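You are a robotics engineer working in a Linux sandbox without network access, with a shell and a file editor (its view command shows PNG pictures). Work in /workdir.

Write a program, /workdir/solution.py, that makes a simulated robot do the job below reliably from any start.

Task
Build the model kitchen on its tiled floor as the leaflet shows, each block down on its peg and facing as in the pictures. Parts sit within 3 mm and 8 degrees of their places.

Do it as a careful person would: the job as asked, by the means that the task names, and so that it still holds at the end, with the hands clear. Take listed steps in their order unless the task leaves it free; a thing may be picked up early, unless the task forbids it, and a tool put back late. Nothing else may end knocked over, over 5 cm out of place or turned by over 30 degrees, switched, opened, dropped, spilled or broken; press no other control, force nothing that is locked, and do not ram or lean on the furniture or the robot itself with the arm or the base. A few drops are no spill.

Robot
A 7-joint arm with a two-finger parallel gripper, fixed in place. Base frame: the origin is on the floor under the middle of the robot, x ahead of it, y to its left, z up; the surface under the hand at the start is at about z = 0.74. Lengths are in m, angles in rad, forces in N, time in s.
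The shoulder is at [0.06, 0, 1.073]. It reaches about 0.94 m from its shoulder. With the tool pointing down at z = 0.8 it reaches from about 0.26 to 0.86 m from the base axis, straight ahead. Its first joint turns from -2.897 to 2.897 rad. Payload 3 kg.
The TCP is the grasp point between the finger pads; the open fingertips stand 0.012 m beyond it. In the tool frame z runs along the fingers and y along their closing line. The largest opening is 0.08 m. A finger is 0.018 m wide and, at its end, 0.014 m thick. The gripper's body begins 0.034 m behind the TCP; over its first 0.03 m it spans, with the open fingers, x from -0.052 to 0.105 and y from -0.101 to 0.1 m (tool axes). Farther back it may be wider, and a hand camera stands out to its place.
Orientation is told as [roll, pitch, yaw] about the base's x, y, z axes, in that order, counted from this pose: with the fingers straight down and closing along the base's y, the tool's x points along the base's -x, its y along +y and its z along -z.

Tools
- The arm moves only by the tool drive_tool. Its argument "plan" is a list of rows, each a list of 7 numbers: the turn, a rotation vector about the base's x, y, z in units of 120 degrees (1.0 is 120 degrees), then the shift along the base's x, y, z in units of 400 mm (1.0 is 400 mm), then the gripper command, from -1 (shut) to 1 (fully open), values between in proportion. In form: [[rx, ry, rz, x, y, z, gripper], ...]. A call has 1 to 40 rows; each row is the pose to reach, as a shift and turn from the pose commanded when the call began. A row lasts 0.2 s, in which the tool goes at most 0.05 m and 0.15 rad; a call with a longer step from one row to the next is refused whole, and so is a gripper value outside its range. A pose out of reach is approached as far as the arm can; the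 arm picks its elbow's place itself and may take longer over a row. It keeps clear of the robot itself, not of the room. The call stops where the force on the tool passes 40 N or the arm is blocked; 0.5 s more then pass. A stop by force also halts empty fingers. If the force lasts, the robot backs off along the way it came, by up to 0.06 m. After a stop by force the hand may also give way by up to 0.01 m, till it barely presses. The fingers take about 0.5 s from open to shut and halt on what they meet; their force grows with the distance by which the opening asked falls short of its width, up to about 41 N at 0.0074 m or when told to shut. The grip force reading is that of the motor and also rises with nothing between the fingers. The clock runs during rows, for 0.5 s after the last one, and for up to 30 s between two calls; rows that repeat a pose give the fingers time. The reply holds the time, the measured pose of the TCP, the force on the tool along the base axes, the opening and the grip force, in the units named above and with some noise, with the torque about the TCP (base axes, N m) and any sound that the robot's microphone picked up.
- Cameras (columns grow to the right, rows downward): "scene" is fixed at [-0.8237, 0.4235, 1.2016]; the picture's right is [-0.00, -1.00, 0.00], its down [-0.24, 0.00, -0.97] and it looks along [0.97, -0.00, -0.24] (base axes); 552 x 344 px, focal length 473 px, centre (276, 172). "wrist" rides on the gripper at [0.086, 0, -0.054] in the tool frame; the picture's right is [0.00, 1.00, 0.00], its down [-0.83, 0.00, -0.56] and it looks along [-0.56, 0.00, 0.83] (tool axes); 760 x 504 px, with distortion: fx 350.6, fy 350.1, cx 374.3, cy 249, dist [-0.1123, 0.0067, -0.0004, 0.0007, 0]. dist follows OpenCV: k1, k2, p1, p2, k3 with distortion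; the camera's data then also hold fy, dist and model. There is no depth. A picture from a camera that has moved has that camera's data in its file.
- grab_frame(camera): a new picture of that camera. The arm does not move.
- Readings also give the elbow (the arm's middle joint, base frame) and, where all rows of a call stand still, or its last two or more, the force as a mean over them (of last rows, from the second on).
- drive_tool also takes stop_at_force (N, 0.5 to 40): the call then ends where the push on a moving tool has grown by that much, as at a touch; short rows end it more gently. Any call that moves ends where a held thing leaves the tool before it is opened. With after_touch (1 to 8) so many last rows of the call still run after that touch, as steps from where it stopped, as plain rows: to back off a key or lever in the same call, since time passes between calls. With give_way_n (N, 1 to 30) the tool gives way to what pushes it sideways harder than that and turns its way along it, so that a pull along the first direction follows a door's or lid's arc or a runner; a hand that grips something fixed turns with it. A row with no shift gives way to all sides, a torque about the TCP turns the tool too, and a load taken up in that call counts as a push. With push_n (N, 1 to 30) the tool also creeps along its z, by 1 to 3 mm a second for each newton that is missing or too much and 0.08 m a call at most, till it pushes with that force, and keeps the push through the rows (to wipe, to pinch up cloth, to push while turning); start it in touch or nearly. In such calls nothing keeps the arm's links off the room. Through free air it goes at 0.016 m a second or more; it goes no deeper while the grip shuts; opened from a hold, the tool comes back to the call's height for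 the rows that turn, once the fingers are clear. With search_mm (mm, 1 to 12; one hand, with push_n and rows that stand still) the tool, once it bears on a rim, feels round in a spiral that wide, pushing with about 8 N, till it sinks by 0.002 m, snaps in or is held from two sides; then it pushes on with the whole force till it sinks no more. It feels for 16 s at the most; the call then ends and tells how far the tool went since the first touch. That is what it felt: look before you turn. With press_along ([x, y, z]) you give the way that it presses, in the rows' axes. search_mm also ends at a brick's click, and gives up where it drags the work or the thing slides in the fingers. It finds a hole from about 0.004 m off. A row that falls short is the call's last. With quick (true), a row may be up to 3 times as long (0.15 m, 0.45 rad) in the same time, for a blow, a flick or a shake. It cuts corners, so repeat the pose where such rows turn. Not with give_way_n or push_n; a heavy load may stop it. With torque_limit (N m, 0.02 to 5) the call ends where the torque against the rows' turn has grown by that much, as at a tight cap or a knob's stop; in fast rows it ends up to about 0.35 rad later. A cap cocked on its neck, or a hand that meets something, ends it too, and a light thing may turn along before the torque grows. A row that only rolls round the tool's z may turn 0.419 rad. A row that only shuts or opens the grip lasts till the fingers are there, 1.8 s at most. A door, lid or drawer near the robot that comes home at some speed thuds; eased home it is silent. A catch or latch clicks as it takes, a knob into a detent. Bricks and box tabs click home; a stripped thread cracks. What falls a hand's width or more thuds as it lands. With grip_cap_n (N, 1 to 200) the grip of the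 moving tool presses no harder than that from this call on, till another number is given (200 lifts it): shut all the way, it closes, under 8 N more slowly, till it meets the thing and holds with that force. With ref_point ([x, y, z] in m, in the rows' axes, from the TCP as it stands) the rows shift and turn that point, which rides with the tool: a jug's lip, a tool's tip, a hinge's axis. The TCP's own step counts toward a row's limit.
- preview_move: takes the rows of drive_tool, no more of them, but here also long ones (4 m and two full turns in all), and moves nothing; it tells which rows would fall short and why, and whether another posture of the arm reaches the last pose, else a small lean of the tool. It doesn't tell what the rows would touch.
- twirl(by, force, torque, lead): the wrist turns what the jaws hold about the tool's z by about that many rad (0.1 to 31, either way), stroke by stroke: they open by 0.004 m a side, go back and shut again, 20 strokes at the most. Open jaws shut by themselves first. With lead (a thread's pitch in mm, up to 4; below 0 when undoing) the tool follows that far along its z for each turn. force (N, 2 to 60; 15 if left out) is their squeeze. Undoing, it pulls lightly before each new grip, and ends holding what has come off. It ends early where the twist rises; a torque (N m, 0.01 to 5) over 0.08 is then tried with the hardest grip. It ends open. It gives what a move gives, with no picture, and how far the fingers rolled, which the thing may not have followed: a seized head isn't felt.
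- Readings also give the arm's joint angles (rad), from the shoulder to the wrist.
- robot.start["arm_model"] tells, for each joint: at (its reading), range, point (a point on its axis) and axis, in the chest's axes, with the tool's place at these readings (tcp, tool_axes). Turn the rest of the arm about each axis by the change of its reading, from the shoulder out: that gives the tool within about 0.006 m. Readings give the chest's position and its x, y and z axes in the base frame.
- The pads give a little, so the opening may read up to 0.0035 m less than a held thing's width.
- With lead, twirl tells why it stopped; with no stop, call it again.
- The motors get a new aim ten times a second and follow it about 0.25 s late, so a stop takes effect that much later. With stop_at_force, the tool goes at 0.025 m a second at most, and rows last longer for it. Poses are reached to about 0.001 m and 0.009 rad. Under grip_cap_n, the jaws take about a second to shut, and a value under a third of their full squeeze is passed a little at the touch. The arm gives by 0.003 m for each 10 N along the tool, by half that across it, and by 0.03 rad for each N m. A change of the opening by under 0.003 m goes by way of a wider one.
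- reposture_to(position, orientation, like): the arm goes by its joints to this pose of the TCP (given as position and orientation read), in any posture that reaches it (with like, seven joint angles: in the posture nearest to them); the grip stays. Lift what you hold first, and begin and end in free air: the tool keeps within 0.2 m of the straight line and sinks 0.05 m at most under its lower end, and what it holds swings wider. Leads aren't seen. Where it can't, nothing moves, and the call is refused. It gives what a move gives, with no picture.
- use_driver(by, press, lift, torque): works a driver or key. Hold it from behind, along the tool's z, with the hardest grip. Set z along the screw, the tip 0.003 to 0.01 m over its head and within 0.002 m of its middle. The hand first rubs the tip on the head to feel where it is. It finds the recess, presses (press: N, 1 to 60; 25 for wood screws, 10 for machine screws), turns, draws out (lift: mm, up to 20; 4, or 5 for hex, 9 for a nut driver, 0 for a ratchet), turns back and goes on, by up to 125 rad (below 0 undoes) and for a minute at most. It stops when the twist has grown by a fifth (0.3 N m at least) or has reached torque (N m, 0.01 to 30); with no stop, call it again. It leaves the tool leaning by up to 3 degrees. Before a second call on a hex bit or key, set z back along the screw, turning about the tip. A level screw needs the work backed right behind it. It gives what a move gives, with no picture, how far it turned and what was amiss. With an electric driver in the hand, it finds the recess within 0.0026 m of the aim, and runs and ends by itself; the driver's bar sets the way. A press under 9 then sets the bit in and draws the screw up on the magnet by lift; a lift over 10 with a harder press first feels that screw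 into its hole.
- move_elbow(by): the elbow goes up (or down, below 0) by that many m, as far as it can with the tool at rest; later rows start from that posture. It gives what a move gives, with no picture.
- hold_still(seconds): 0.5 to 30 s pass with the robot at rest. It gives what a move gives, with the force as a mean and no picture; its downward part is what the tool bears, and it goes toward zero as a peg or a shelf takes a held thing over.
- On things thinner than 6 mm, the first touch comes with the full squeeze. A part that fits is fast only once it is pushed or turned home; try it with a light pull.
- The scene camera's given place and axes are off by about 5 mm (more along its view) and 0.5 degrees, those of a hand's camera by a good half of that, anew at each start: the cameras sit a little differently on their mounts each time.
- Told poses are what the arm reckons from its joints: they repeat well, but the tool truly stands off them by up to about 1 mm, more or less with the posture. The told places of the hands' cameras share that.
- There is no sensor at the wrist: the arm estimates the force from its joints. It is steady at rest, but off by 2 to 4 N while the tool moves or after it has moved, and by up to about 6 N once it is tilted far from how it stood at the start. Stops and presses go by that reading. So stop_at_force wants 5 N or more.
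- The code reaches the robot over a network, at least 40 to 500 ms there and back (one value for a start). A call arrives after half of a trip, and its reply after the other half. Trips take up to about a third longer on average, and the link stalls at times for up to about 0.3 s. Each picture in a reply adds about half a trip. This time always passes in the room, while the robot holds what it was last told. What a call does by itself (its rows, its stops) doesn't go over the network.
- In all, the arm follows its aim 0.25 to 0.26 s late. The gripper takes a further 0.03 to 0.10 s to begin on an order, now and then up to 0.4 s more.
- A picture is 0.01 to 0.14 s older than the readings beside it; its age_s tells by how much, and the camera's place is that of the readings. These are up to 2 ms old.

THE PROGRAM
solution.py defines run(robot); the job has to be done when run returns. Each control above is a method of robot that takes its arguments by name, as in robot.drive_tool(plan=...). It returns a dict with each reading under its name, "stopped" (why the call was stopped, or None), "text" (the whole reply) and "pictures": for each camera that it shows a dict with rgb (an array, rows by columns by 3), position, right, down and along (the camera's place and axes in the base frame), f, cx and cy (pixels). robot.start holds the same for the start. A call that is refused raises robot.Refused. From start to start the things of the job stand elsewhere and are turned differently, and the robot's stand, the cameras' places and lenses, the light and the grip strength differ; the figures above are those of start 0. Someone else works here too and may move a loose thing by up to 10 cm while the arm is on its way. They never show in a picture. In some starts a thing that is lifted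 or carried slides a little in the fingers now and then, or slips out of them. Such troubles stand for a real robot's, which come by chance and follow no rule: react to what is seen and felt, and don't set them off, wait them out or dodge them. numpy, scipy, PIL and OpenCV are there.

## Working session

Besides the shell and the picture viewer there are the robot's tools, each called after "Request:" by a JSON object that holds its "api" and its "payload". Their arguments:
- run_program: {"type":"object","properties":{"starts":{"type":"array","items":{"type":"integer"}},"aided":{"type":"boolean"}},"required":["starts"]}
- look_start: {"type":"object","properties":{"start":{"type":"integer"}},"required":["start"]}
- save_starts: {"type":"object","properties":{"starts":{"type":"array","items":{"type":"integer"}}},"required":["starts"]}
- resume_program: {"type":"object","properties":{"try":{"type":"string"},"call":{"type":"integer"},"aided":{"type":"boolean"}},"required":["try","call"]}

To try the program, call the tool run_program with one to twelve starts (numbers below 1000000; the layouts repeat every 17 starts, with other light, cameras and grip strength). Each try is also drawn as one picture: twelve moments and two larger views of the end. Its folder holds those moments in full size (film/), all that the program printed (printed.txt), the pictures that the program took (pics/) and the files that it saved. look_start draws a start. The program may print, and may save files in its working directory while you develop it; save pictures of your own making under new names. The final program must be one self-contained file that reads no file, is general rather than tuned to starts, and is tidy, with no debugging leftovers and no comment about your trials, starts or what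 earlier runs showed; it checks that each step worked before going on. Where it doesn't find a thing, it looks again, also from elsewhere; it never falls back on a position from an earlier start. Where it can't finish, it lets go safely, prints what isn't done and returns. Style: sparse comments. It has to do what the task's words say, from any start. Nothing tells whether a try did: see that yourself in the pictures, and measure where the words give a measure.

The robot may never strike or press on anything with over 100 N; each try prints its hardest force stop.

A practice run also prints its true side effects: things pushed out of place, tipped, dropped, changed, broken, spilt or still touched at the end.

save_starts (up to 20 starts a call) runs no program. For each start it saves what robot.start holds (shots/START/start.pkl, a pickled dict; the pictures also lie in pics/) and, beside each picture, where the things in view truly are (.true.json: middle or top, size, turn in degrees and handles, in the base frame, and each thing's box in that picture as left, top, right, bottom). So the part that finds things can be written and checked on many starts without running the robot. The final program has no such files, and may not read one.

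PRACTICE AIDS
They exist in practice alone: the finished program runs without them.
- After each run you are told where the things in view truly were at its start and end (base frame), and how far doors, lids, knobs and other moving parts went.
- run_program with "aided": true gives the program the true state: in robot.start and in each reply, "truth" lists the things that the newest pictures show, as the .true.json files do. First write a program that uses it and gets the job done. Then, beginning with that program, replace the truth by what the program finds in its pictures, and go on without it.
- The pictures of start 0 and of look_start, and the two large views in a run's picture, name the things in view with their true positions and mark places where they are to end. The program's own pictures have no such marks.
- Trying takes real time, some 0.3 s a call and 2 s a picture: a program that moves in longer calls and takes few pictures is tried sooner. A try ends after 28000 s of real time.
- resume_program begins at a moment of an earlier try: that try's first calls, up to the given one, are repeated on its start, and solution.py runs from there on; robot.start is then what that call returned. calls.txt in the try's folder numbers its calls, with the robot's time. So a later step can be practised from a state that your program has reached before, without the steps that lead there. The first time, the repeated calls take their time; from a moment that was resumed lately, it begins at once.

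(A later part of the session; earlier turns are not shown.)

```bash
cd /workdir; cat src/45_plan.py
```

```text
# ---------------------------------------------------------------- planning moves

GRASP = np.dtype([("pose", float, (4, 4)), ("width", float), ("contact", float), ("makeshift", bool), ("by_peg", bool)])
PAD = grid(np.linspace(-8, 8, 9), [0.0], np.linspace(-5, 11.3, 12)).reshape(-1, 3) * MM
STAND_OFF, FINGER_TRAVEL = 0.06, 0.003
OPEN_GROUND = Boxes(pose(p=(0, 0, -0.1)), (1, 1, 0.1))

Move = collections.namedtuple("Move", "cost part grasp goal slot")


def grasps_on(box, rest, axes, margin, easings):
    """For each way to turn the hand: poses on one box of a block, their width and the share of a pad that touches."""
    half = box.halves[0]
    for axis, angle, flip in itertools.product(axes, np.radians(np.arange(0, 360, 15)), (1, -1)):
        y, width = flip * np.eye(3)[axis], 2 * half[axis]
        z = turn(y * angle) @ np.roll(y, 1)
        R = np.column_stack([np.cross(y, z), y, z])
        extent = np.abs(R.T) @ half
        sideways = np.linspace(-extent[0], extent[0], 2 * int(np.clip(extent[0] / 0.004, 4, 12)) + 1)
        poses = pose(R, grid(sideways, [0.0], np.arange(-extent[2] - 0.012, extent[2], 0.0005))[:, 0] @ R.T)
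        flat, far = poses.reshape(-1, 4, 4), np.flatnonzero(np.abs(z) > 0.1)
        short = (apply(flat, [(-0.009, 0, TIP), (0.009, 0, TIP)]) * np.sign(z) <= half - margin).all(1)
        palm_free = BODY.clearance(box.poses[0] @ flat, box + rest, 0.006) >= 0.006
        chosen = np.zeros(poses.shape[:2], bool)
        for faces in (far, far[:1], far[1:]) if len(far) > 1 else (far,):
            deepest = np.cumprod((palm_free & short[:, faces].all(1)).reshape(chosen.shape), axis=1).sum(1) - 1
            for less in easings:
                chosen[deepest >= less, deepest[deepest >= less] - less] = True
        poses = box.poses[0] @ poses[chosen]
        poses = poses[fingers(width, FINGER_TRAVEL).clearance(poses, rest) > margin / 3]
        if len(poses):
            yield poses, width, box.contain(apply(poses, PAD).reshape(-1, 3)).reshape(len(poses), -1).mean(1)


@functools.lru_cache(None)
def grasps_of(kind):
    """Tool poses in a block's frame: on its body, and makeshift ones on its pegs and other handles."""
    found, thin = [], kind.half.min() < 0.006
    for poses, width, contact in grasps_on(kind.body, kind.extras, np.flatnonzero(kind.half < 0.0365), 0.0016, (0, 3, 6) if thin else (0, 3, 12, 24)):
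        found += [(T, width, share, False, False) for T, share in zip(poses, contact) if share > min(0.24, 12 * kind.half.max())]
    for boxes, axes, margin in ((kind.pegs, (0, 1), -1e-6), (kind.handles, (0,), 0.0016)):
        for box in (boxes[k:k + 1] for k in range(len(boxes))):
            for poses, width, contact in grasps_on(box, kind.body.grown(-1e-5), axes, margin, (0,)):
                k = np.argmax(contact - 3 * distance(poses @ pose(p=TIP * UP), box.poses[0]))
                found += [(poses[k], width, contact[k], True, margin < 0)] * bool(contact[k] > 0.025 and (margin > 0 or poses[k, 2, 2] < -0.7))
    return np.rec.array(found, GRASP)


def stances(kind):
    """Upright, and the leans from which a block rights itself when it is let go."""
    leans = np.minimum(0.55 * np.arctan(kind.half[1::-1] / np.ptp(kind.boxes.corners()[:, 2]) * (3 if kind is TAP else 2)), 0.35)
    return [np.eye(3)] + [turn(sign * lean * axis) for lean, axis in zip(leans, np.eye(3)) for sign in (-1, 1) if lean > 0.14]


def skewed(T, skew):
    return pose(turn_z(skew) @ T[..., :3, :3], T[..., :3, 3])


def across(width, skew):
    """The opening that takes in a block of this width when the hand comes askew."""
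    return width / math.cos(skew) + 0.018 * math.tan(abs(skew))


def crowding(tools, width, obstacles):
    """How tight it is for the hand to come to these poses, shut and lift; inf where it can't."""
    gaps = np.tile([0.015, 0.006], (len(tools), 1))
    free = np.ones(len(tools), bool)
    for back, lift in ((0, 0), (0.025, 0), (STAND_OFF, 0), (0, 0.025), (0, 0.05)):
        for k, (shape, least) in enumerate(((BODY, 0.003), (fingers(width, FINGER_TRAVEL), 0.0008))):
            if free.any():
                gaps[free, k] = np.minimum(gaps[free, k], shape.clearance(shifted(backed(tools[free], back), lift * UP), obstacles, 0.015))
                free &= gaps[:, k] > least
    return np.where(free, (1 - gaps / (0.015, 0.006)) ** 2 @ (2.0, 0.6), np.inf)


def cheapest(costs, grasps, each):
    """The indices of the cheapest few grasps for every way that the hand may be turned."""
    order = np.argsort(costs)[:np.isfinite(costs).sum()]
    ways = np.rint(grasps.pose[order, :3, :3] * 50).reshape(-1, 9) @ np.sqrt(np.arange(2, 11)) + grasps.width[order]
    return np.array([i for way in np.unique(ways) for i in order[ways == way][:each]], int)


class Planner:
    def __init__(self, arm, scene):
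        self.arm, self.scene, self.failures, self.safe = arm, scene, [], {}

    def strain(self, tools, obstacles):
        """How near to its limits the arm comes at these poses and just before them; inf where it doesn't reach."""
        slack, gap = self.arm.room(np.concatenate([tools, backed(tools, STAND_OFF), shifted(tools, 0.04 * UP)]), obstacles)
        slack, gap = slack.reshape(3, -1).min(0), gap.reshape(3, -1).min(0)
        cost = np.where((slack > 0.04) & (gap > 0), np.maximum(1 - slack / 0.3, 0) ** 2 + 3 * (slack < 0.06), np.inf)
        for T in self.failures:
            cost += 1.5 * ((distance(tools, T) < 0.02) & (np.abs(tools[:, :3, :3] - T[:3, :3]).max((1, 2)) < 0.15))
        return cost

    def costs(self, kind, poses, grasps, obstacles, reach=True, skew=0.0):
        """For each pose of a block and each grasp: the cost of taking the block from there, or of leaving it there."""
        tools = skewed(poses[:, None] @ grasps.pose, skew)
        tilt = np.arccos(np.clip(-tools[..., 2, 2], -1, 1))
        lever = np.linalg.norm(tools[..., :2, 3] - poses[:, None, :2, 3], axis=2)
        reach_up = np.abs(poses[:, 2:3, :3]) @ kind.half
        overlap = (poses[:, 2:3, 3] + reach_up - backed(tools, -TIP)[..., 2, 3]) / np.minimum(2 * reach_up, 0.04)
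        cost = (1 - grasps.contact) ** 2 + np.where(grasps.makeshift, 1 + 3 * tilt, np.clip(1 - overlap, 0, 1) ** 2)
        cost += 0.8 * tilt ** 2 + 0.3 * (grasps.width > 0.065) + (5 + 4e5 * kind.half.prod()) * lever / np.sqrt(grasps.contact)
        cost[(tilt > 1.25) | grasps.by_peg & (poses[:, 2:3, 2] < 0.94)] = np.inf
        if skew:
            cost[(lever > 0.025) | (grasps.width > 0.055) | grasps.makeshift] = np.inf
        gaps = np.array([kind.boxes.clearance(shifted(poses, lift * UP), obstacles, 0.0) for lift in (0, 0.02, 0.05)])
        cost[gaps.min(0) < np.maximum(gaps[0], -0.004) - 0.004] = np.inf
        for width in np.unique(grasps.width):
            among = np.isfinite(cost) & (grasps.width == width)
            cost[among] += crowding(tools[among], across(width, skew), obstacles)
        among = np.isfinite(cost)
        if reach and among.any():
            cost[among] += self.strain(tools[among], obstacles)
        return cost

    def slot_costs(self, slot, obstacles):
        """The poses that fill a slot, and the grasps' costs there; they are higher where the camera won't see the foot."""
        kind, grasps = slot.kind, grasps_of(slot.kind)
        goals = self.scene.place(slot) @ kind.likenesses
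        costs = self.costs(kind, goals, grasps, obstacles)
        costs[:, grasps.makeshift & ((kind is not ISLAND) | (grasps.pose[:, 2, 2] > -0.99))] = np.inf
        rim = face_points(kind.half, 2, -1, np.linspace(-1, 1, 5))
        rim = apply(goals[0], rim + 0.001 * np.sign(rim) * (1, 1, -2) + 0.003 * UP)
        hiding = obstacles + kind.boxes.moved(goals[0])
        for goal, row in zip(goals, costs):
            chosen = cheapest(row, grasps, 8)
            seen = np.array([(~hiding.hide((goal @ grasps.pose[i] @ self.arm.camera)[:3, 3], rim)).sum() for i in chosen])
            row[np.setdiff1d(np.arange(len(row)), chosen)] += 1.0
            row[chosen] += np.maximum(1 - seen / 5, 0)
        return goals, costs

    def free_poses(self, part, R, obstacles, aims):
        """Poses on flat free ground, turned in many ways, for a block that is to lie as R has it."""
        bench, kind = self.scene.bench, part.kind
        places = apply(bench.frame, grid(np.arange(-0.6, 0.6, 0.01), np.arange(-0.15, 0.25, 0.01), [0.0]).reshape(-1, 3))
        places = places[bench.table.grown((-0.075, -0.075, 1)).contain(places)]
        away = np.linalg.norm((places - self.arm.chain.shoulder)[:, :2], axis=1)
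        places, awkward = places[np.abs(away - 0.55) < 0.24], 20 * np.maximum(np.abs(away - 0.55) - 0.07, 0)[np.abs(away - 0.55) < 0.24] ** 2
        half, ground, chosen = np.abs(R) @ kind.half, bench.level(places), []
        places[:, 2] = ground + half[2]
        raised = Boxes(pose(p=(0, 0, 0.02)), half + (0, 0, 0.018))
        standing = obstacles[~np.isin(obstacles.halves[:, 0], (FLOOR.halves[0, 0], WORK_MAT.halves[0, 0], bench.table.halves[0, 0]))]
        for yaw in heading(bench.floor) + np.arange(12) * math.pi / 6:
            poses = pose(turn_z(yaw), places)
            rim = apply(poses, face_points(half + 0.007, 2, 0, np.linspace(-1, 1, 4)))
            flat = (bench.level(rim.reshape(-1, 3)).reshape(len(poses), -1) == ground[:, None]).all(1)
            gap = np.full(len(poses), -1.0)
            gap[flat] = raised.clearance(poses[flat], standing, 0.07)
            for aim, pull, count, apart in aims:
                cost = np.where(gap > 0.008, awkward - 12 * gap + pull * np.linalg.norm((places - aim)[:, :2], axis=1), np.inf)
                for _ in range(count):
                    k = cost.argmin()
                    if np.isfinite(cost[k]):
                        chosen.append(poses[k] @ pose(R))
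                        cost[np.linalg.norm(places - places[k], axis=1) < apart] = np.inf
        return np.unique(np.reshape(chosen, (-1, 4, 4)), axis=0)

    def set_aside(self, part, grasps, taking, R, keep_clear, aims, further):
        """The best move to a free place; `further` gives the cost of going on from each of such places."""
        obstacles = self.scene.obstacles(part)
        poses = self.free_poses(part, R, obstacles + keep_clear, aims) if len(grasps) else []
        if not len(poses):
            return Move(np.inf, part, None, None, None)
        costs = taking + self.costs(part.kind, poses, grasps, obstacles) + distance(poses, part.T)[:, None] * (1.5 + 15 * grasps.by_peg)
        possible = np.isfinite(costs).any(1)
        if possible.any():
            costs[possible] += further(poses[possible])[:, None]
        i, j = np.unravel_index(costs.argmin(), costs.shape)
        return Move(costs[i, j], part, grasps[j], poses[i], None)

    def takings(self, part):
        """The grasps' costs for taking a block. One that is out of reach is taken askew, and turns as the fingers shut."""
        obstacles = self.scene.obstacles(part)
        for part.skew in (0.0, 0.25, -0.25, 0.5, -0.5):
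            costs = self.costs(part.kind, part.T[None], grasps_of(part.kind), obstacles, skew=part.skew)[0]
            if np.isfinite(costs).any() or not np.isfinite(self.costs(part.kind, part.T[None], grasps_of(part.kind), obstacles, False)).any():
                break
        return costs

    @functools.lru_cache(None)
    def standing(self, kind):
        """For each stance of a block, the grasps' costs for leaving it thus on open ground."""
        poses = np.array([pose(R, np.abs(R[2]) @ kind.half * UP) for R in stances(kind)])
        return self.costs(kind, poses, grasps_of(kind), OPEN_GROUND, False) + 2 * (poses[:, 2:3, 2] < 1)

    def staging(self, part, slot, taking, keep_clear=Boxes()):
        """The best move that stands a block up where it can be taken for its slot."""
        scene, kind, grasps = self.scene, part.kind, grasps_of(part.kind)
        goals, leaving = self.slot_costs(slot, scene.bench.fixtures() + scene.kitchen(slot))
        last, later, due = cheapest(leaving.min(0), grasps, 2), scene.obstacles(part) + scene.kitchen(slot), not len(keep_clear)

        def further(poses):
            poses = np.array([laid_flat(kind, T, scene.bench) for T in poses])
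            carrying = distance(poses, goals[0])[:, None] * (1.5 + 25 * due * grasps.by_peg[last])
            return (self.costs(kind, poses, grasps[last], later) + leaving.min(0)[last] + carrying).min(1, initial=np.inf)

        aims = [(part.centre, 1.5, 4, 0.09), (goals[0][:3, 3], 1.5, 2, 0.09)]
        if grasps.by_peg[taking.argmin()]:
            aims.append((part.centre, 20.0, 6, 0.03))
        if due and grasps.by_peg[last].any():
            aims.append((goals[0][:3, 3], 20.0, 8, 0.025))
        for R, standing in zip(stances(kind), self.standing(kind)):
            first = cheapest(taking + standing, grasps, 3)
            move = self.set_aside(part, grasps[first], taking[first], R, keep_clear + kind.body.moved(goals[0]), aims, further)
            if np.isfinite(move.cost):
                break
        return move

    def shifting(self, part, grasps, taking, keep_clear):
        """The best move to a place where a block lies so that it can be stood up, or at least nearer to that."""
        kind, obstacles, moves = part.kind, self.scene.obstacles(part), []
        standing = self.standing(kind).min(0)
        for up in np.vstack([np.eye(3), -np.eye(3)]):
            R = next(Q for Q in QUARTER_TURNS if Q[2] @ up > 0.5)
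            half, now = np.abs(R) @ kind.half, up @ part.T[2, :3]
            if up[2] > 0.5 or (half[2] < 3 * half.min() and kind not in (TAP, SCALE)) or now > 0.7:
                lying = self.costs(kind, pose(R, half * UP)[None], grasps_of(kind), OPEN_GROUND, False)[0]
                then = cheapest(lying + standing, grasps_of(kind), 1)

                def further(poses):
                    costs = self.costs(kind, poses, grasps_of(kind)[then], obstacles) + standing[then]
                    return costs.min(1, initial=12 - 3 * up[2]) + 3 * (up[2] < 0.5)

                moves.append(self.set_aside(part, grasps, taking, R, keep_clear, [(part.centre, 0.5, 6, 0.1)], further))
        return min(moves, key=lambda move: move.cost)

    def aside(self, part, keep_clear, depth=2):
        """A move that takes a block out of the way, or else one that frees it."""
        taking, grasps = self.takings(part), grasps_of(part.kind)
        if not np.isfinite(taking).any():
            return self.freeing(part, part.T, depth - 1) if depth else None
        slot = [slot for slot in self.scene.open_slots() if slot.kind is part.kind][0]
        keep_clear = keep_clear + self.scene.kitchen().grown(0.03)
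        move = self.staging(part, slot, taking, keep_clear)
        if not np.isfinite(move.cost):
            first = cheapest(taking, grasps, 4)
            move = self.shifting(part, grasps[first], taking[first], keep_clear + part.kind.body.moved(part.T).grown(0.02))
        return move if np.isfinite(move.cost) else None

    def freeing(self, part, T, depth=2):
        """A move of one of the loose blocks that keep the hand from this block at this pose."""
        scene, kind = self.scene, part.kind
        costs = self.costs(kind, T[None], grasps_of(kind), scene.bench.fixtures() + solids(scene.built()))[0]
        chosen = cheapest(costs, grasps_of(kind), 6)
        near = [other for other in scene.loose() if other is not part and distance(other.T, T) < 0.3]
        if not len(chosen) or not near:
            return None
        blocks = np.array([~np.isfinite(self.costs(kind, T[None], grasps_of(kind)[chosen], other.boxes, False)[0]) for other in near])
        order = np.argsort(costs[chosen] + 3 * blocks.sum(0))
        for k in dict.fromkeys(k for column in blocks.T[order] for k in np.flatnonzero(column)):
            move = self.aside(near[k], kind.body.moved(T).grown(0.1), depth)
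            if move:
                return move
        return None

    def towards(self, part, slot):
        """The next move that brings a block into its slot or nearer to that, or None."""
        grasps, taking = grasps_of(part.kind), self.takings(part)
        goals, leaving = self.slot_costs(slot, self.scene.obstacles(part))
        if not np.isfinite(leaving).any():
            return self.freeing(part, goals[0])
        if not np.isfinite(taking).any():
            return self.freeing(part, part.T)
        costs = taking + leaving + distance(part.T, goals[0]) * (1.5 + 25 * grasps.by_peg) + (np.inf if part.skew else 0)
        i, j = np.unravel_index(costs.argmin(), costs.shape)
        move = Move(costs[i, j], part, grasps[j], goals[i], slot)
        if move.cost > leaving.min() + 3 + 2 * part.moves:
            staged = self.staging(part, slot, taking)
            if staged.cost + 1 + 2 * part.moves < move.cost:
                move = staged
        return move if np.isfinite(move.cost) else self.aside(part, Boxes())

    def endangered(self, part):
        """Whether the kitchen, as it grows, would keep the hand from this block."""
        scene = self.scene
        slot = [slot for slot in scene.open_slots() if slot.kind is part.kind][-1]
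        if slot is scene.open_slots()[0]:
            return False
        now, later = (self.costs(part.kind, part.T[None], grasps_of(part.kind), scene.bench.fixtures() + kitchen).min()
                      for kitchen in (solids(scene.built()), scene.kitchen(slot)))
        return later > now + 2

    def rescue(self):
        """A move that takes an endangered block to a safe place, or None if there is no need."""
        for part in self.scene.loose():
            if part not in self.safe or distance(part.T, self.safe[part]) > 0.01:
                move = self.aside(part, part.boxes) if part.moves < 3 and self.endangered(part) else None
                if move:
                    return move
                self.safe[part] = part.T
        return None
```

```bash
cd /workdir; cat src/60_job.py; cat src/10_parts.py
```

```text
# ---------------------------------------------------------------- the job

HOVER, ABOVE_PEG = 0.018, 0.009
IN_HAND, SLID = np.array([[0.0005, 0.0005, 0.001, 0.004, 0.02, 0.004], [0.0015, 0.0005, 0.004, 0.004, 0.08, 0.004]])


class Builder:
    """`held` is the block in the hand, and `hold` its pose in the tool's frame."""

    def __init__(self, robot):
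        self.arm, self.scene = Arm(robot), Scene()
        self.scout, self.planner = Scout(self.arm, self.scene), Planner(self.arm, self.scene)
        self.held, self.hold, self.grasp, self.deadlocks = None, None, None, 0

    def build(self):
        self.scout.find_bench()
        mishaps = 0
        for _ in range(250):
            try:
                if self.held:
                    self.set_down()
                elif self.scout.amiss:
                    self.scout.recover()
                elif self.scene.open_slots():
                    self.advance(self.scene.open_slots()[0])
                elif self.scout.check_kitchen():
                    return
            except Mishap as mishap:
                print(f"Trying again: {mishap}.")
                mishaps += 1
                if mishaps > 25:
                    break
                self.back_off()
        raise Unfinished("too much went wrong")

    def advance(self, slot):
        """Inspects a block or moves one, whichever is next needed to fill the slot."""
        scene, planner = self.scene, self.planner
        if not any(part.kind is slot.kind for part in scene.loose()):
            if self.scout.surveys > 5:
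                raise Unfinished(f"the {slot.kind.name} was not found")
            return self.scout.update(self.scout.survey(), *WHOLE_BENCH)
        move = planner.rescue()
        for part in sorted((part for part in scene.loose() if part.kind is slot.kind), key=lambda part: distance(part.T, scene.place(slot))):
            if not move and not part.inspected:
                return self.scout.inspect(part)
            if not move and part.rivals and part.inspections < 2:
                move = planner.aside(part, part.boxes.grown(0.03))
            move = move or planner.towards(part, slot)
        if not move:
            self.deadlocks += 1
            if self.deadlocks > 4:
                raise Unfinished(f"no way was found to bring the {slot.kind.name} to its place")
            planner.failures.clear()
            self.scout.lose(part, "seems out of reach as it lies")
        if not move.part.inspected:
            return self.scout.inspect(move.part)
        self.take(move.part, move.grasp)
        self.put(move.goal, move.slot)

    def travel(self, target, opening):
        if not self.arm.travel(target, self.scene.obstacles(), opening):
            self.planner.failures.append(target)
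            self.check_grip()
            raise Mishap("the arm did not get where it was sent")

    def opening(self, tool, width, obstacles, most):
        """As wide an opening round a block as the things beside it allow."""
        poses = backed(tool, np.array([0, 0.02, 0.04])[:, None])
        openings = np.minimum(width + np.arange(2 * FINGER_TRAVEL, most + MM, 0.002), WIDEST)
        gaps = np.array([fingers(opening).clearance(poses, obstacles).min() for opening in openings])
        return openings[np.flatnonzero(gaps >= np.minimum(gaps[0] - 0.0003, (openings - width) / 2))[-1]]

    def take(self, part, grasp):
        arm, scene = self.arm, self.scene
        planned, widest = skewed(part.T @ grasp.pose, part.skew), across(grasp.width, part.skew)
        opening = self.opening(planned, widest, scene.obstacles(part), 0.012 if grasp.by_peg else 0.022)
        self.travel(backed(planned, STAND_OFF), opening)
        view = arm.look()
        self.scout.track(part, view)
        self.scout.watch(view, part.centre)
        tool = skewed(part.T @ grasp.pose, part.skew)
        if distance(tool, planned) > 0.006 or angle_between(tool, planned) > 0.12:
            raise Mishap(f"the {part.kind.name} lies otherwise than it seemed")
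        ground = fingers(opening).clearance(tool[None], scene.bench.fixtures())[0]
        tool = shifted(tool, (0.003 if grasp.by_peg else np.clip(0.0012 - ground, 0, 0.002)) * UP)
        arm.follow([backed(tool, STAND_OFF - 0.005)])
        if not (arm.creep(backed(tool, 0.004), 0.004) and arm.creep(tool, 0.002)) or grasp.by_peg and not arm.touch(0.012):
            self.planner.failures.append(tool)
            arm.follow([backed(arm.T, STAND_OFF)], 0.01)
            self.scout.lose(part, "could not be reached")
        arm.set_grip(0.0)
        felt = grasp.width if grasp.makeshift or part.skew else min(2 * part.kind.half, key=lambda side: abs(side - 0.0004 - arm.width))
        if not max(grasp.width - 0.004, 0.001) < arm.width < widest + 0.002 or abs(felt - grasp.width) > MM:
            arm.set_grip(opening)
            arm.follow([backed(arm.T, STAND_OFF)], 0.01)
            self.scout.lose(part, "was not gripped as planned")
        scene.parts.remove(part)
        part.moves, part.views = part.moves + 1, []
        self.held, self.hold, self.grasp = part, inverse(grasp.pose), grasp
        if not part.skew:
            actual = inverse(arm.T) @ part.T
            pitch = turn_vector(actual[:3, :3] @ grasp.pose[:3, :3]) * (0, 1, 0)
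            self.hold = twisted(self.hold, np.r_[(actual - self.hold)[:3, 3] * (1, 0, 1), pitch], self.hold[:3, 3])
        arm.follow([shifted(arm.T, (0.012 if grasp.by_peg else 0.025) * UP)], 0.008)
        self.check_hold(loose=bool(part.skew or grasp.makeshift))
        if not grasp.makeshift and arm.load[:1].contain(PAD).mean() < 0.4 * grasp.contact and arm.touch(0.035):
            self.release(arm.T @ self.hold, None)
            raise Mishap(f"the {part.kind.name} slid too far in the fingers")

    def check_grip(self):
        arm, part = self.arm, self.held
        if part and arm.width < max(self.grasp.width - 0.0055, 0.001):
            self.held, arm.load = None, Boxes()
            self.scout.amiss.append(apply(arm.T, self.hold[:3, 3]))
            raise Mishap(f"the {part.kind.name} slipped out of the fingers")

    def check_hold(self, loose=False):
        """Measures how the block sits in the fingers, where it may have slid down. Returns the picture."""
        self.check_grip()
        arm, view, kind = self.arm, self.arm.look(), self.held.kind
        tool = view.told @ inverse(arm.camera)
        level = tool @ pose(turn([0, math.atan2(tool[2, 0], tool[2, 2]), 0]))
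        before, pads = inverse(level) @ tool @ self.hold, apply(inverse(level) @ tool, PAD)
        views, others = [view.within(level)], self.scene.others().grown(0.001).moved(inverse(level))
        in_sight = agreement(kind.marked, before, views, others)[1] + 1

        def rated(T, reaches, play):
            T = fit(kind.marked, T, views, others, reaches, SNUG if loose else play)
            share, amount = agreement(kind.marked, T, views, others)
            x, _, z = (T - before)[:3, 3]
            doubt = min(20 * math.hypot(x, max(z, 0)), 0.12) + 0.25 * angle_between(T, before) + (not kind.boxes.moved(T).contain(pads).any())
            return share * min(1.0, 1.1 * amount / in_sight) - doubt, T

        share, T = rated(before, (8, 5, 3, 2), IN_HAND)
        least = share + 0.06
        for enough, xs, drops, angles in ((0.85, (-3, 0, 3), range(0, 31, 3), [0]), (0.6, range(-12, 13, 4), range(0, 31, 5), np.arange(-3, 4) / 5)):
            for step in grid(np.multiply(xs, MM), [0], np.multiply(drops, -MM), [0], angles, [0]).reshape(-1, 6) if share < enough and in_sight > 30 else ():
                other = rated(twisted(before, step, np.zeros(3)), (12, 8, 5, 3, 2), SLID)
                share, T = other if other[0] > max(share, least) else (share, T)
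        self.hold, self.share = inverse(tool) @ level @ T, share
        arm.load = self.held.kind.boxes.moved(self.hold)
        return view

    def hover_pose(self, goal):
        """A tool pose a little above the goal, and aside from it where that gives more room."""
        shape, obstacles, tool = self.arm.shape(), self.scene.obstacles(), goal @ inverse(self.hold)
        offsets = grid((-12, -6, -3, 0, 3, 6, 12), (-24, -12, 0, 12, 24), [0]).reshape(-1, 3) * MM @ goal[:3, :3].T

        def gaps(shifts, cap):
            return shape.clearance(shifted(tool, shifts.reshape(-1, 3)), obstacles, cap).reshape(len(offsets), -1).min(1)

        coming = gaps(offsets[:, None] + np.outer((HOVER, 0.04, 0.08, 0.14), UP), 0.01)
        sliding = gaps(offsets[:, None] * np.array([0.35, 0.7, 1])[:, None] + ABOVE_PEG * UP, 0.003)
        return shifted(tool, offsets[np.argmax(coming + 3 * sliding - 0.15 * np.linalg.norm(offsets, axis=1))] + HOVER * UP)

    def put(self, goal, slot, leeway=0.006):
        """Takes the block to a slot or a free place, where it may come to bear `leeway` higher than expected."""
        arm, scene, part = self.arm, self.scene, self.held
        for attempt in range(4):
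            if attempt:
                arm.follow([shifted(arm.T, ABOVE_PEG * UP), self.hover_pose(goal)], 0.005)
            else:
                self.travel(self.hover_pose(goal), 0.0)
            view = self.check_hold()
            self.scout.watch(view, goal[:3, 3], arm.load.moved(arm.T))
            if slot:
                places = self.scout.locate(slot, view, arm.load.moved(arm.T)) @ part.kind.likenesses
                goal = min(places, key=lambda T: angle_between(T, goal))
            height = self.lower(goal, feel=slot is not None and attempt > 1)
            if abs(height) < 0.0028 if slot else height < leeway:
                return self.release(goal, slot)
            if not slot:
                scene.unknown += part.kind.body.moved(goal).grown(0.01)
                self.scout.amiss.append(goal[:3, 3])
                break
        self.planner.failures.append(goal @ self.grasp.pose)
        raise Mishap(f"the {part.kind.name} did not go down")

    def lower(self, goal, feel):
        """Lowers the block until it bears, and tells how far above the goal that is."""
        arm, tool = self.arm, goal @ inverse(self.hold)
        above = shifted(tool, ABOVE_PEG * UP)
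        aside = (apply(arm.T, self.hold[:3, 3]) - goal[:3, 3]) * (1, 1, 0)
        if arm.creep(shifted(above, aside), 0.003) and arm.creep(above, 0.003):
            arm.settle(above, apply(self.hold, -self.held.kind.half * UP))
            for _ in range(3):
                before = arm.T[2, 3]
                touched = arm.touch(before - tool[2, 3] + 0.015)
                if not touched or arm.T[2, 3] < tool[2, 3] + 0.0012 or arm.T[2, 3] > before - 0.0004:
                    break
            if feel and arm.T[2, 3] > tool[2, 3] + 0.0025:
                arm.feel_for_hole()
        self.check_grip()
        return arm.T[2, 3] - tool[2, 3]

    def release(self, goal, slot):
        arm, scene, part = self.arm, self.scene, self.held
        part.T, part.inspected = goal, not part.rivals
        arm.set_grip(self.opening(arm.T, arm.width, scene.obstacles(), 0.012))
        self.held, arm.load = None, Boxes()
        scene.parts.append(part)
        arm.follow([backed(arm.T, 0.01), backed(arm.T, STAND_OFF)], 0.012)
        view = arm.look()
        if slot:
            self.scout.verify(part, slot, [view])
        else:
            self.scout.track(part, view)

    def set_down(self):
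        """Puts the block in the hand on any free place."""
        arm, part = self.arm, self.held
        self.check_hold()
        part.T = arm.T @ self.hold
        grasps = np.rec.array([(inverse(self.hold), self.grasp.width, self.grasp.contact, False, False)], GRASP)
        move = self.planner.shifting(part, grasps, np.zeros(1), self.scene.kitchen())
        if not np.isfinite(move.cost):
            grasps.pose[0] = self.grasp.pose
            move = self.planner.shifting(part, grasps, np.zeros(1), self.scene.kitchen())
        if not np.isfinite(move.cost):
            raise Unfinished(f"no free place was found for the {part.kind.name}")
        self.put(move.goal, None, HOVER - 0.003)

    def back_off(self):
        self.arm.creep(shifted(self.arm.T, 0.03 * UP), 0.005)

    def leave(self):
        """Lets go of what is still held, where it bears on something, and takes the hand clear."""
        arm = self.arm
        if self.held:
            arm.touch(0.3)
            arm.set_grip(min(arm.width + 0.012, WIDEST))
            arm.follow([backed(arm.T, STAND_OFF)], 0.012)
        self.scout.keep_high(BENCH_HEIGHT + 0.06)


def run(robot):
    builder = Builder(robot)
    try:
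        builder.build()
        print("The kitchen is built.")
    except (Unfinished, Mishap, robot.Refused) as reason:
        print(f"Stopped: {reason}. Not in place: {', '.join(slot.kind.name for slot in builder.scene.open_slots())}.")
    builder.leave()


# ---------------------------------------------------------------- the kit and its leaflet (sizes in mm)

PEG_HEIGHT = 5


def block(width, depth, low, high, x=0.0, y=0.0):
    return x - width / 2, x + width / 2, y - depth / 2, y + depth / 2, low, high


def peg(level, x=0.0, y=0.0, width=14, depth=14):
    return block(width, depth, level, level + PEG_HEIGHT, x, y)


ROW, ISLAND_ROW, MIDDLE, ISLAND_MIDDLE = 62.0, -50.0, 20.5, -30.5
FLOOR_PEGS = [(x, ROW) for x in (-118.5, -77.5, -36.5, MIDDLE, 77.5, 118.5)] + [(ISLAND_MIDDLE + x, ISLAND_ROW) for x in (-51, 0, 51)]
FLOOR = Boxes.spanning([block(290, 190, -15, 0)] + [peg(0, x, y) for x, y in FLOOR_PEGS])
TILE_LINES = ([((x, -94, 0), (x, 94, 0), UP, True) for x in range(-120, 121, 40)]
              + [((-144, y, 0), (144, y, 0), UP, True) for y in range(-80, 81, 40)])
BENCH_HEIGHT, MAT_LEVEL, TABLE_LEVEL, TRAY_HEIGHT = 0.74, -0.015, -0.025, 0.06
WORK_MAT = Boxes.spanning(block(900, 320, -10, 0))
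LEAFLET = Boxes.spanning(block(420, 3, 0, 300, y=1.5))
```

```bash
cd /workdir; cat src/30_find.py
```

```text
# ---------------------------------------------------------------- finding blocks

class Part:
    """A block. `ways` lists the turns of its frame that fit its shape, each with its log odds against the present one."""

    def __init__(self, kind, T):
        self.kind, self.T, self.slot = kind, T, None
        self.ways = [(0.0, Q) for Q in pose(kind.turns(0.004))]
        self.views, self.inspected, self.inspections, self.moves, self.skew = [], False, 0, 0, 0.0

    @property
    def rivals(self):
        """The other ways round that are not yet ruled out."""
        return [Q for odds, Q in self.ways if odds > -11 and min(angle_between(Q, same) for same in self.kind.likenesses) > 1]

    @property
    def centre(self):
        return self.T[:3, 3]

    @property
    def boxes(self):
        return self.kind.boxes.moved(self.T)


def solids(parts):
    return join(part.boxes for part in parts)


def nearest_views(views, point, count):
    """The pictures that show the point from nearest by."""
    showing = [view for view in views if view.shows(view.project(point + 0.006 * CORNERS)).all()]
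    return sorted(showing, key=lambda view: np.linalg.norm(view.eye - point))[:count]


def colour_match(tints, colour, upward=1.0):
    """How like a colour the tints are; faces that look sideways are darker and take on the ground's hue."""
    aside = 1 - upward
    spread = np.float32([*(0.03 + 0.1 * np.abs(colour[:2]) + 0.02 * (colour[2] < -0.4) + 0.08 * aside), 0.3 + 0.1 * aside])
    return np.exp(-0.5 * np.square((tints - colour + np.float32([0, 0.05, 0.55]) * aside) / spread).sum(-1))


def face_points(half, axis, sign, steps):
    return np.roll(grid(steps, steps, [sign]).reshape(-1, 3), axis + 1, 1) * half


def resting_turns(kind, tilts):
    """The ways in which a block's body may lie, or lean by these angles."""
    shapes = {tuple(np.abs(R) @ kind.half): R for R in QUARTER_TURNS}
    result = []
    for (half, R), tilt in itertools.product(shapes.items(), tilts):
        if tilt == 0 and half[0] < half[1] or half[2] > 3 * min(half) and kind.half[2] < half[2]:
            continue
        lean = turn([0, tilt, 0]) @ R
        span = 2 * math.pi if tilt else math.pi / (2 if half[0] == half[1] else 1)
        radius = np.linalg.norm((CORNERS * kind.half @ lean.T)[:, :2], axis=1).max()
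        result.append(turn_z(np.linspace(0, span, math.ceil(span / min(0.3, 0.007 / radius)), endpoint=False)) @ lean)
    return np.concatenate(result)


class Search:
    """Looks for blocks in a part of the bench, by the colour of their upper faces and by their edges."""

    CELL = np.array([0.004, 0.004, 0.006])

    def __init__(self, bench, views, low, high):
        self.bench, self.views, self.origin = bench, views, np.r_[low, -0.003]
        self.cells = grid(*(np.arange(*span) for span in zip(self.origin, np.r_[high, 0.175], self.CELL)))
        points = apply(bench.frame, self.cells)
        self.taken = np.stack([share(views, points[:, :, k], [THING]) > 0.5 for k in range(points.shape[2])], 2)
        self.taken &= ndimage.binary_dilation(self.taken[:, :, :4].any(2), iterations=12)[..., None]
        self.taken[self.taken] = ~bench.occluders().contain(points[self.taken])
        self.points = points[self.taken]

    def leave_out(self, parts):
        """Gathers the tints of the taken cells, but for those that known blocks account for."""
        self.others, self.tints = self.bench.occluders() + solids(parts), []
        for view in self.views:
            uv = view.project(self.points)
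            shown = view.lookup(view.free * ~view.silhouette(solids(parts)), uv) > 0
            self.tints.append((np.flatnonzero(shown), view.lookup(view.tints, uv[shown])))

    def colour_volume(self, colour):
        match, seen = np.zeros(len(self.points), np.float32), np.full(len(self.points), 0.8, np.float32)
        for shown, tints in self.tints:
            match[shown] += colour_match(tints, colour)
            seen[shown] += 1
        volume = np.zeros(self.taken.shape, np.float32)
        volume[self.taken] = match / seen
        return volume

    def seeds(self, kind, tilts, count=5000):
        """Poses on the ground whose upper faces have the block's colour, unlike what is round them."""
        bench, size, volume = self.bench, np.array(self.taken.shape), self.colour_volume(kind.colour)
        i, j = np.nonzero(ndimage.maximum_filter(volume.max(2), 5 + int(0.02 * max(tilts) / self.CELL[0])) > 0.25)
        places = apply(bench.frame, self.cells[i, j, 0])
        usable = ~bench.trays.contain(places) & bench.table.grown((0.005, 0.005, 1)).contain(places)
        i, j, places = i[usable], j[usable], places[usable]
        ground, found = bench.level(places), []

        def match(cells, offsets):
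            at = np.clip(np.rint(cells[:, None] + offsets / self.CELL).astype(int), 0, size - 1)
            return volume[at[..., 0], at[..., 1], at[..., 2]].mean(1)

        for R in resting_turns(kind, tilts):
            axis = np.abs(R[2]).argmax()
            face = face_points(1.0, axis, np.sign(R[2, axis]), (-1, 0, 1))
            spread = face * (np.arange(3) != axis)
            height = ground + np.abs(R[2]) @ kind.half
            cells = np.column_stack([i, j, (height - bench.frame[2, 3] - self.origin[2]) / self.CELL[2]])
            inner = match(cells, (face - 0.3 * spread) * kind.half @ R.T)
            good = np.flatnonzero(inner > 0.15)
            score = inner[good] - 0.7 * match(cells[good], (face * kind.half + 0.008 * spread)[spread.any(1)] @ R.T)
            best = np.argsort(-score)[:count // 10]
            found.append((score[best], pose(bench.frame[:3, :3] @ R, np.column_stack([places[good[best], :2], height[good[best]]]))))
        scores, poses = (np.concatenate(column) for column in zip(*found))
        best = np.argsort(-scores)[:count]
        return poses[best], np.maximum(scores[best], 0.02)

    def candidates(self, kind, tilts, count):
        poses, scores = self.seeds(kind, tilts)
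        regions = np.rint(poses[:, :3, 3] / 0.05)
        for region in np.unique(regions, axis=0):
            inside = (regions == region).all(1)
            views = nearest_views(self.views, poses[inside, :3, 3].mean(0), 5)
            scores[inside] = scores[inside] ** 0.3 * rough_score(kind.half, views, poses[inside])
        extents = np.einsum("nij,j,nkj->nik", poses[:, :3, :3], kind.half, poses[:, :3, :3])
        for _ in range(count):
            if not (scores > 0.1).any():
                return
            k = scores.argmax()
            alike = np.abs(extents - extents[k]).max((1, 2)) < 0.1 * kind.half.max()
            scores[alike & (np.linalg.norm(poses[:, :3, 3] - poses[k, :3, 3], axis=1) < 0.012)] = 0
            views = nearest_views(self.views, poses[k, :3, 3], 5)
            spread = 0.004, min(0.15, 0.006 / kind.half.max())
            T = climb(functools.partial(rough_score, kind.half, views), kind.half, poses[k:k + 1], spread, tries=70)[0][0]
            part = Part(kind, fit(kind.plain, T, views, self.others, (5, 3, 2, 2)))
            rating = rate(part, self.views, self.others)
            scores[kind.body.moved(part.T).contain(poses[:, :3, 3])] *= 0.85 if rating < 0.65 else 0.6
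            yield rating, part

    def find(self, kinds, known):
        """Finds as many as it can of the kinds (which may repeat): first the plain cases, then the hard ones."""
        found, kinds = [], list(kinds)
        for tilts, least in (((0,), 0.66), ((0,), 0.6), ((0, 0.3, 0.6, 0.9), 0.5)):
            if kinds:
                self.leave_out(known + found)
            pool = [pair for kind in dict.fromkeys(kinds) for pair in self.candidates(kind, tilts, 8 + 4 * kinds.count(kind))]
            for rating, part in sorted(pool, key=lambda pair: -pair[0] - 2 * pair[1].kind.half.sum()):
                others = self.bench.occluders() + solids(known + found)
                if rating > least - 0.12 and part.kind in kinds and self.rests(part, others) and rate(part, self.views, others) > least:
                    found.append(part)
                    kinds.remove(part.kind)
        return found

    def rests(self, part, others):
        """Whether a block may be where it seems to be: not in the ground or in another one, nor in the air."""
        corners = part.kind.body.moved(part.T).corners()
        gap = part.kind.body.clearance(part.T[None], others)[0]
        if np.abs(part.T[2, :3]).max() > 0.997:
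            grounded = corners[:, 2].min() < self.bench.level(part.centre[None], 0.004)[0] + 0.006
        else:
            grounded = (corners[:, 2] - self.bench.level(corners, 0.008)).min() < 0.007
        return (grounded or gap < 0.002) and gap > -0.005 and (corners[:, 2] - self.bench.level(corners, -0.008)).min() > -0.006


def rate(part, views, others):
    """How well the pictures bear out a block: the share of its edges that is found, less if its colour is wrong."""
    kind, views = part.kind, nearest_views(views, part.centre, 6)
    match = total = 1e-6
    for axis, sign, view in itertools.product(range(3), (-1, 1), views):
        normal = sign * part.T[:3, axis]
        weight = unit(view.eye - part.centre - normal * kind.half[axis]) @ normal / kind.half[axis]
        if weight > 0:
            points = apply(part.T, face_points(kind.half, axis, sign, np.linspace(-0.8, 0.8, 4)))
            uv = view.project(points)
            uv = uv[view.shows(uv) & ~others.hide(view.eye, points)]
            match += weight * colour_match(view.lookup(view.tints, uv), kind.colour, float(normal[2])).sum()
            total += weight * len(uv)
    edges, amount = agreement(kind.plain, part.T, views, others)
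    return edges * min(1.0, amount / len(kind.plain.points) * 1.5) * min(1.0, match / total / 0.35) ** 0.5 + 0.1 * (match / total - 0.5)


def leftovers(bench, views, parts, low, high, size):
    """Spots, best first, where something of about this size stands that no known thing accounts for."""
    cell = 0.003
    points = apply(bench.frame, grid(*(np.arange(a, b, cell) for a, b in zip(low, high)), [0.0])[:, :, 0])
    points[..., 2] = bench.level(points.reshape(-1, 3)).reshape(points.shape[:2]) + 0.011
    known = (solids(parts) + bench.backdrop()).grown(0.003)
    cover = np.array([view.lookup(view.cover * ~view.silhouette(known), view.project(points)) for view in views])
    taken = (cover == THING).sum(0) / ((cover != HIDDEN).sum(0) + 1.0)
    contrast = ndimage.uniform_filter(taken, round(size / cell)) - ndimage.uniform_filter(taken, round(4 * size / cell) + 1)
    peaks = (contrast == ndimage.maximum_filter(contrast, 15)) & (contrast > 0.3)
    spots = points[peaks][np.argsort(-contrast[peaks])]
    return spots[bench.table.grown(UP).contain(spots) & ~known.grown(0.004).contain(spots)] if len(spots) else spots


def find_small(kind, spot, bench, views, parts):
    """Fits a small block to the silhouettes and edges round a spot. Returns how well it fits, and the block."""
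    cell, views, others = 0.00125, nearest_views(views, spot, 7), bench.occluders() + solids(parts)
    origin = spot - (0.06, 0.06, 0.03)
    points = origin + grid(np.arange(96), np.arange(96), np.arange(56)).reshape(-1, 3) * cell
    taken, shown = np.zeros((2, len(points)))
    for view in views:
        cover = view.lookup(view.cover * ~view.silhouette(bench.backdrop() + solids(parts)), view.project(points))
        cover[bench.mat.hide(view.eye, points) & ~bench.mat.contain(points)] = HIDDEN
        taken, shown = taken + (cover == THING), shown + (cover != HIDDEN)
    volume = ndimage.gaussian_filter((taken / (shown + 0.3)).reshape(96, 96, 56) ** 1.5, 0.7)
    samples, weights = kind.probes

    def score(poses):
        at = np.clip(np.rint((apply(poses, samples) - origin) / cell).astype(int), 0, np.array(volume.shape) - 1)
        corners = apply(poses, kind.boxes.corners())
        gap = (corners[..., 2] - bench.level(corners.reshape(-1, 3), -0.002).reshape(len(poses), -1)).min(1)
        return volume[at[..., 0], at[..., 1], at[..., 2]] @ weights - 25 * np.abs(gap) + 0.05 * poses[:, 2, 2]

    places = spot + grid(*[np.arange(-0.015, 0.016, 0.003)] * 2, [0.0]).reshape(-1, 3)
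    seeds = []
    for R in (turn_z(np.arange(6) * math.pi / 12)[:, None] @ QUARTER_TURNS).reshape(-1, 3, 3):
        places[:, 2] = bench.level(places) - (kind.boxes.corners() @ R[2]).min()
        seeds.append(pose(R, places[score(pose(R, places)).argmax()]))
    seeds = np.array(seeds)[np.argsort(-score(np.array(seeds)))]
    seeds = np.concatenate([seeds[seeds[:, 2, 2] > 0.5][:8], seeds[seeds[:, 2, 2] < 0.5][:12]])
    poses, scores = climb(score, kind.half, seeds, (0.002, 0.15), rounds=9, tries=60)
    chosen = np.r_[np.argsort(-scores[:8])[:5], 8 + np.argsort(-scores[8:])[:6]]
    refined = [fit(kind.outline, T, views, others, (6, 4, 3, 2, 2), np.repeat([0.003, 0.15], 3)) for T in poses[chosen]]
    ratings = score(np.array(refined)) + [agreement(kind.outline, T, views, others)[0] for T in refined]
    return ratings.max(), Part(kind, refined[ratings.argmax()])


def refind_small(part, bench, views, parts):
    """A small block's pose by its edges in close pictures, and their agreement."""
    outline, others = part.kind.outline, bench.occluders() + solids(parts)
    guesses = [find_small(part.kind, part.centre, bench, views, parts)[1].T]
    guesses += [pose(R @ T[:3, :3], T[:3, 3]) for T in (part.T, guesses[0]) for R in turn_z(np.arange(12) * math.pi / 6)]
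    fits = [fit(outline, T, views, others, (8, 5, 3, 2, 2), np.repeat([0.003, 0.2], 3)) for T in guesses]
    T = max(fits, key=lambda T: support(outline, T, views, others))
    return T, agreement(outline, T, views, others)[0]


def orient(part, views, others, close):
    """Weighs the ways in which a block may lie against further pictures, and turns its frame the likeliest way."""
    kind, fits, options = part.kind, {}, []
    for odds, Q in part.ways:
        shape = tuple(np.abs(Q[:3, :3]) @ kind.half)
        if shape not in fits:
            T = fit(kind.plain, part.T @ Q, part.views or views[:6], others, (6, 4, 3, 2), SNUG)
            fits[shape] = np.array([T] + [fit(kind.plain, T, [view], others, (3, 2), TIGHT) for view in views]) @ Q.T
        T, *seen = fits[shape] @ Q
        marks = sum(pattern.evidence(S, view, others.grown(0.002)) for pattern in kind.patterns for S, view in zip(seen, views))
        edges = [support(kind.outline, S, [view], others) for S, view in zip(seen[:6], views)]
        odds += 2500 * min(kind.extras.clearance(T[None], others, 0.0)[0] + 0.0015, 0) * close
        options.append((odds + (marks + 25 * sum(edges) if close else 0.6 * marks + 5 * sum(edges) + 3 * T[2, 2]), Q, T))
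    best, turned, part.T = max(options, key=lambda option: option[0])
    part.ways = [(odds - best, turned.T @ Q) for odds, Q, _ in options]


def laid_flat(kind, T, bench):
    """The pose that a block takes if it tips onto its lowest face."""
    axis = np.abs(T[2, :3]).argmax()
    up = T[:3, axis] * np.sign(T[2, axis])
    R = turn(unit(np.cross(up, UP)) * math.acos(min(1.0, up[2]))) @ T[:3, :3]
    foot = T[:3, 3] - up * kind.half[axis]
    return pose(R, (*foot[:2], bench.level(foot[None])[0] + kind.half[axis]))


def refit(part, views, others, bench):
    """Fits a block's pose afresh, flat on the ground unless the pictures say otherwise. Returns it and their agreement."""
    outline, reaches = part.kind.outline, (10, 7, 5, 3, 2)
    free = fit(outline, part.T, views, others, reaches, SNUG)
    flat = fit(outline, laid_flat(part.kind, free, bench), views, others, reaches, SNUG * SLIDING)
    flat = fit(outline, flat, views, others, (2,), TIGHT * (1, 1, 0.3, 0.1, 0.1, 1))
    shares = [agreement(outline, T, views, others)[0] for T in (free, flat)]
    return (flat, shares[1]) if shares[1] > shares[0] - 0.06 else (free, shares[0])


class Scene:
    """What is known of the bench and the blocks on it. `unknown` is the space in which unseen blocks may stand."""

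    def __init__(self):
        self.bench, self.unknown, self.parts, self.slots = None, Boxes(), [], leaflet_steps()

    def place(self, slot):
        return self.bench.floor @ slot.T

    def loose(self):
        return [part for part in self.parts if part.slot is None]

    def built(self):
        return [part for part in self.parts if part.slot is not None]

    def unseat(self, part):
        """Counts a block as loose again, and so the blocks on it."""
        for other in self.built():
            if part.slot and other.slot and other.slot.on is part.slot:
                self.unseat(other)
        part.slot, part.inspected, part.views = None, False, []

    def open_slots(self):
        return [slot for slot in self.slots if all(part.slot is not slot for part in self.parts)]

    def missing(self):
        return list((collections.Counter(slot.kind for slot in self.slots) - collections.Counter(part.kind for part in self.parts)).elements())

    def others(self, part=None):
        return solids(other for other in self.parts if other is not part)

    def obstacles(self, without=None):
        return self.unknown + self.others(without) + (self.bench.fixtures() if self.bench else Boxes())

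    def occluders(self, without=None):
        return self.bench.occluders() + self.others(without)

    def kitchen(self, before=None):
        """The blocks as they will stand when it is that slot's turn."""
        return join(slot.kind.boxes.moved(self.place(slot)) for slot in self.slots[:self.slots.index(before) if before else None])
```

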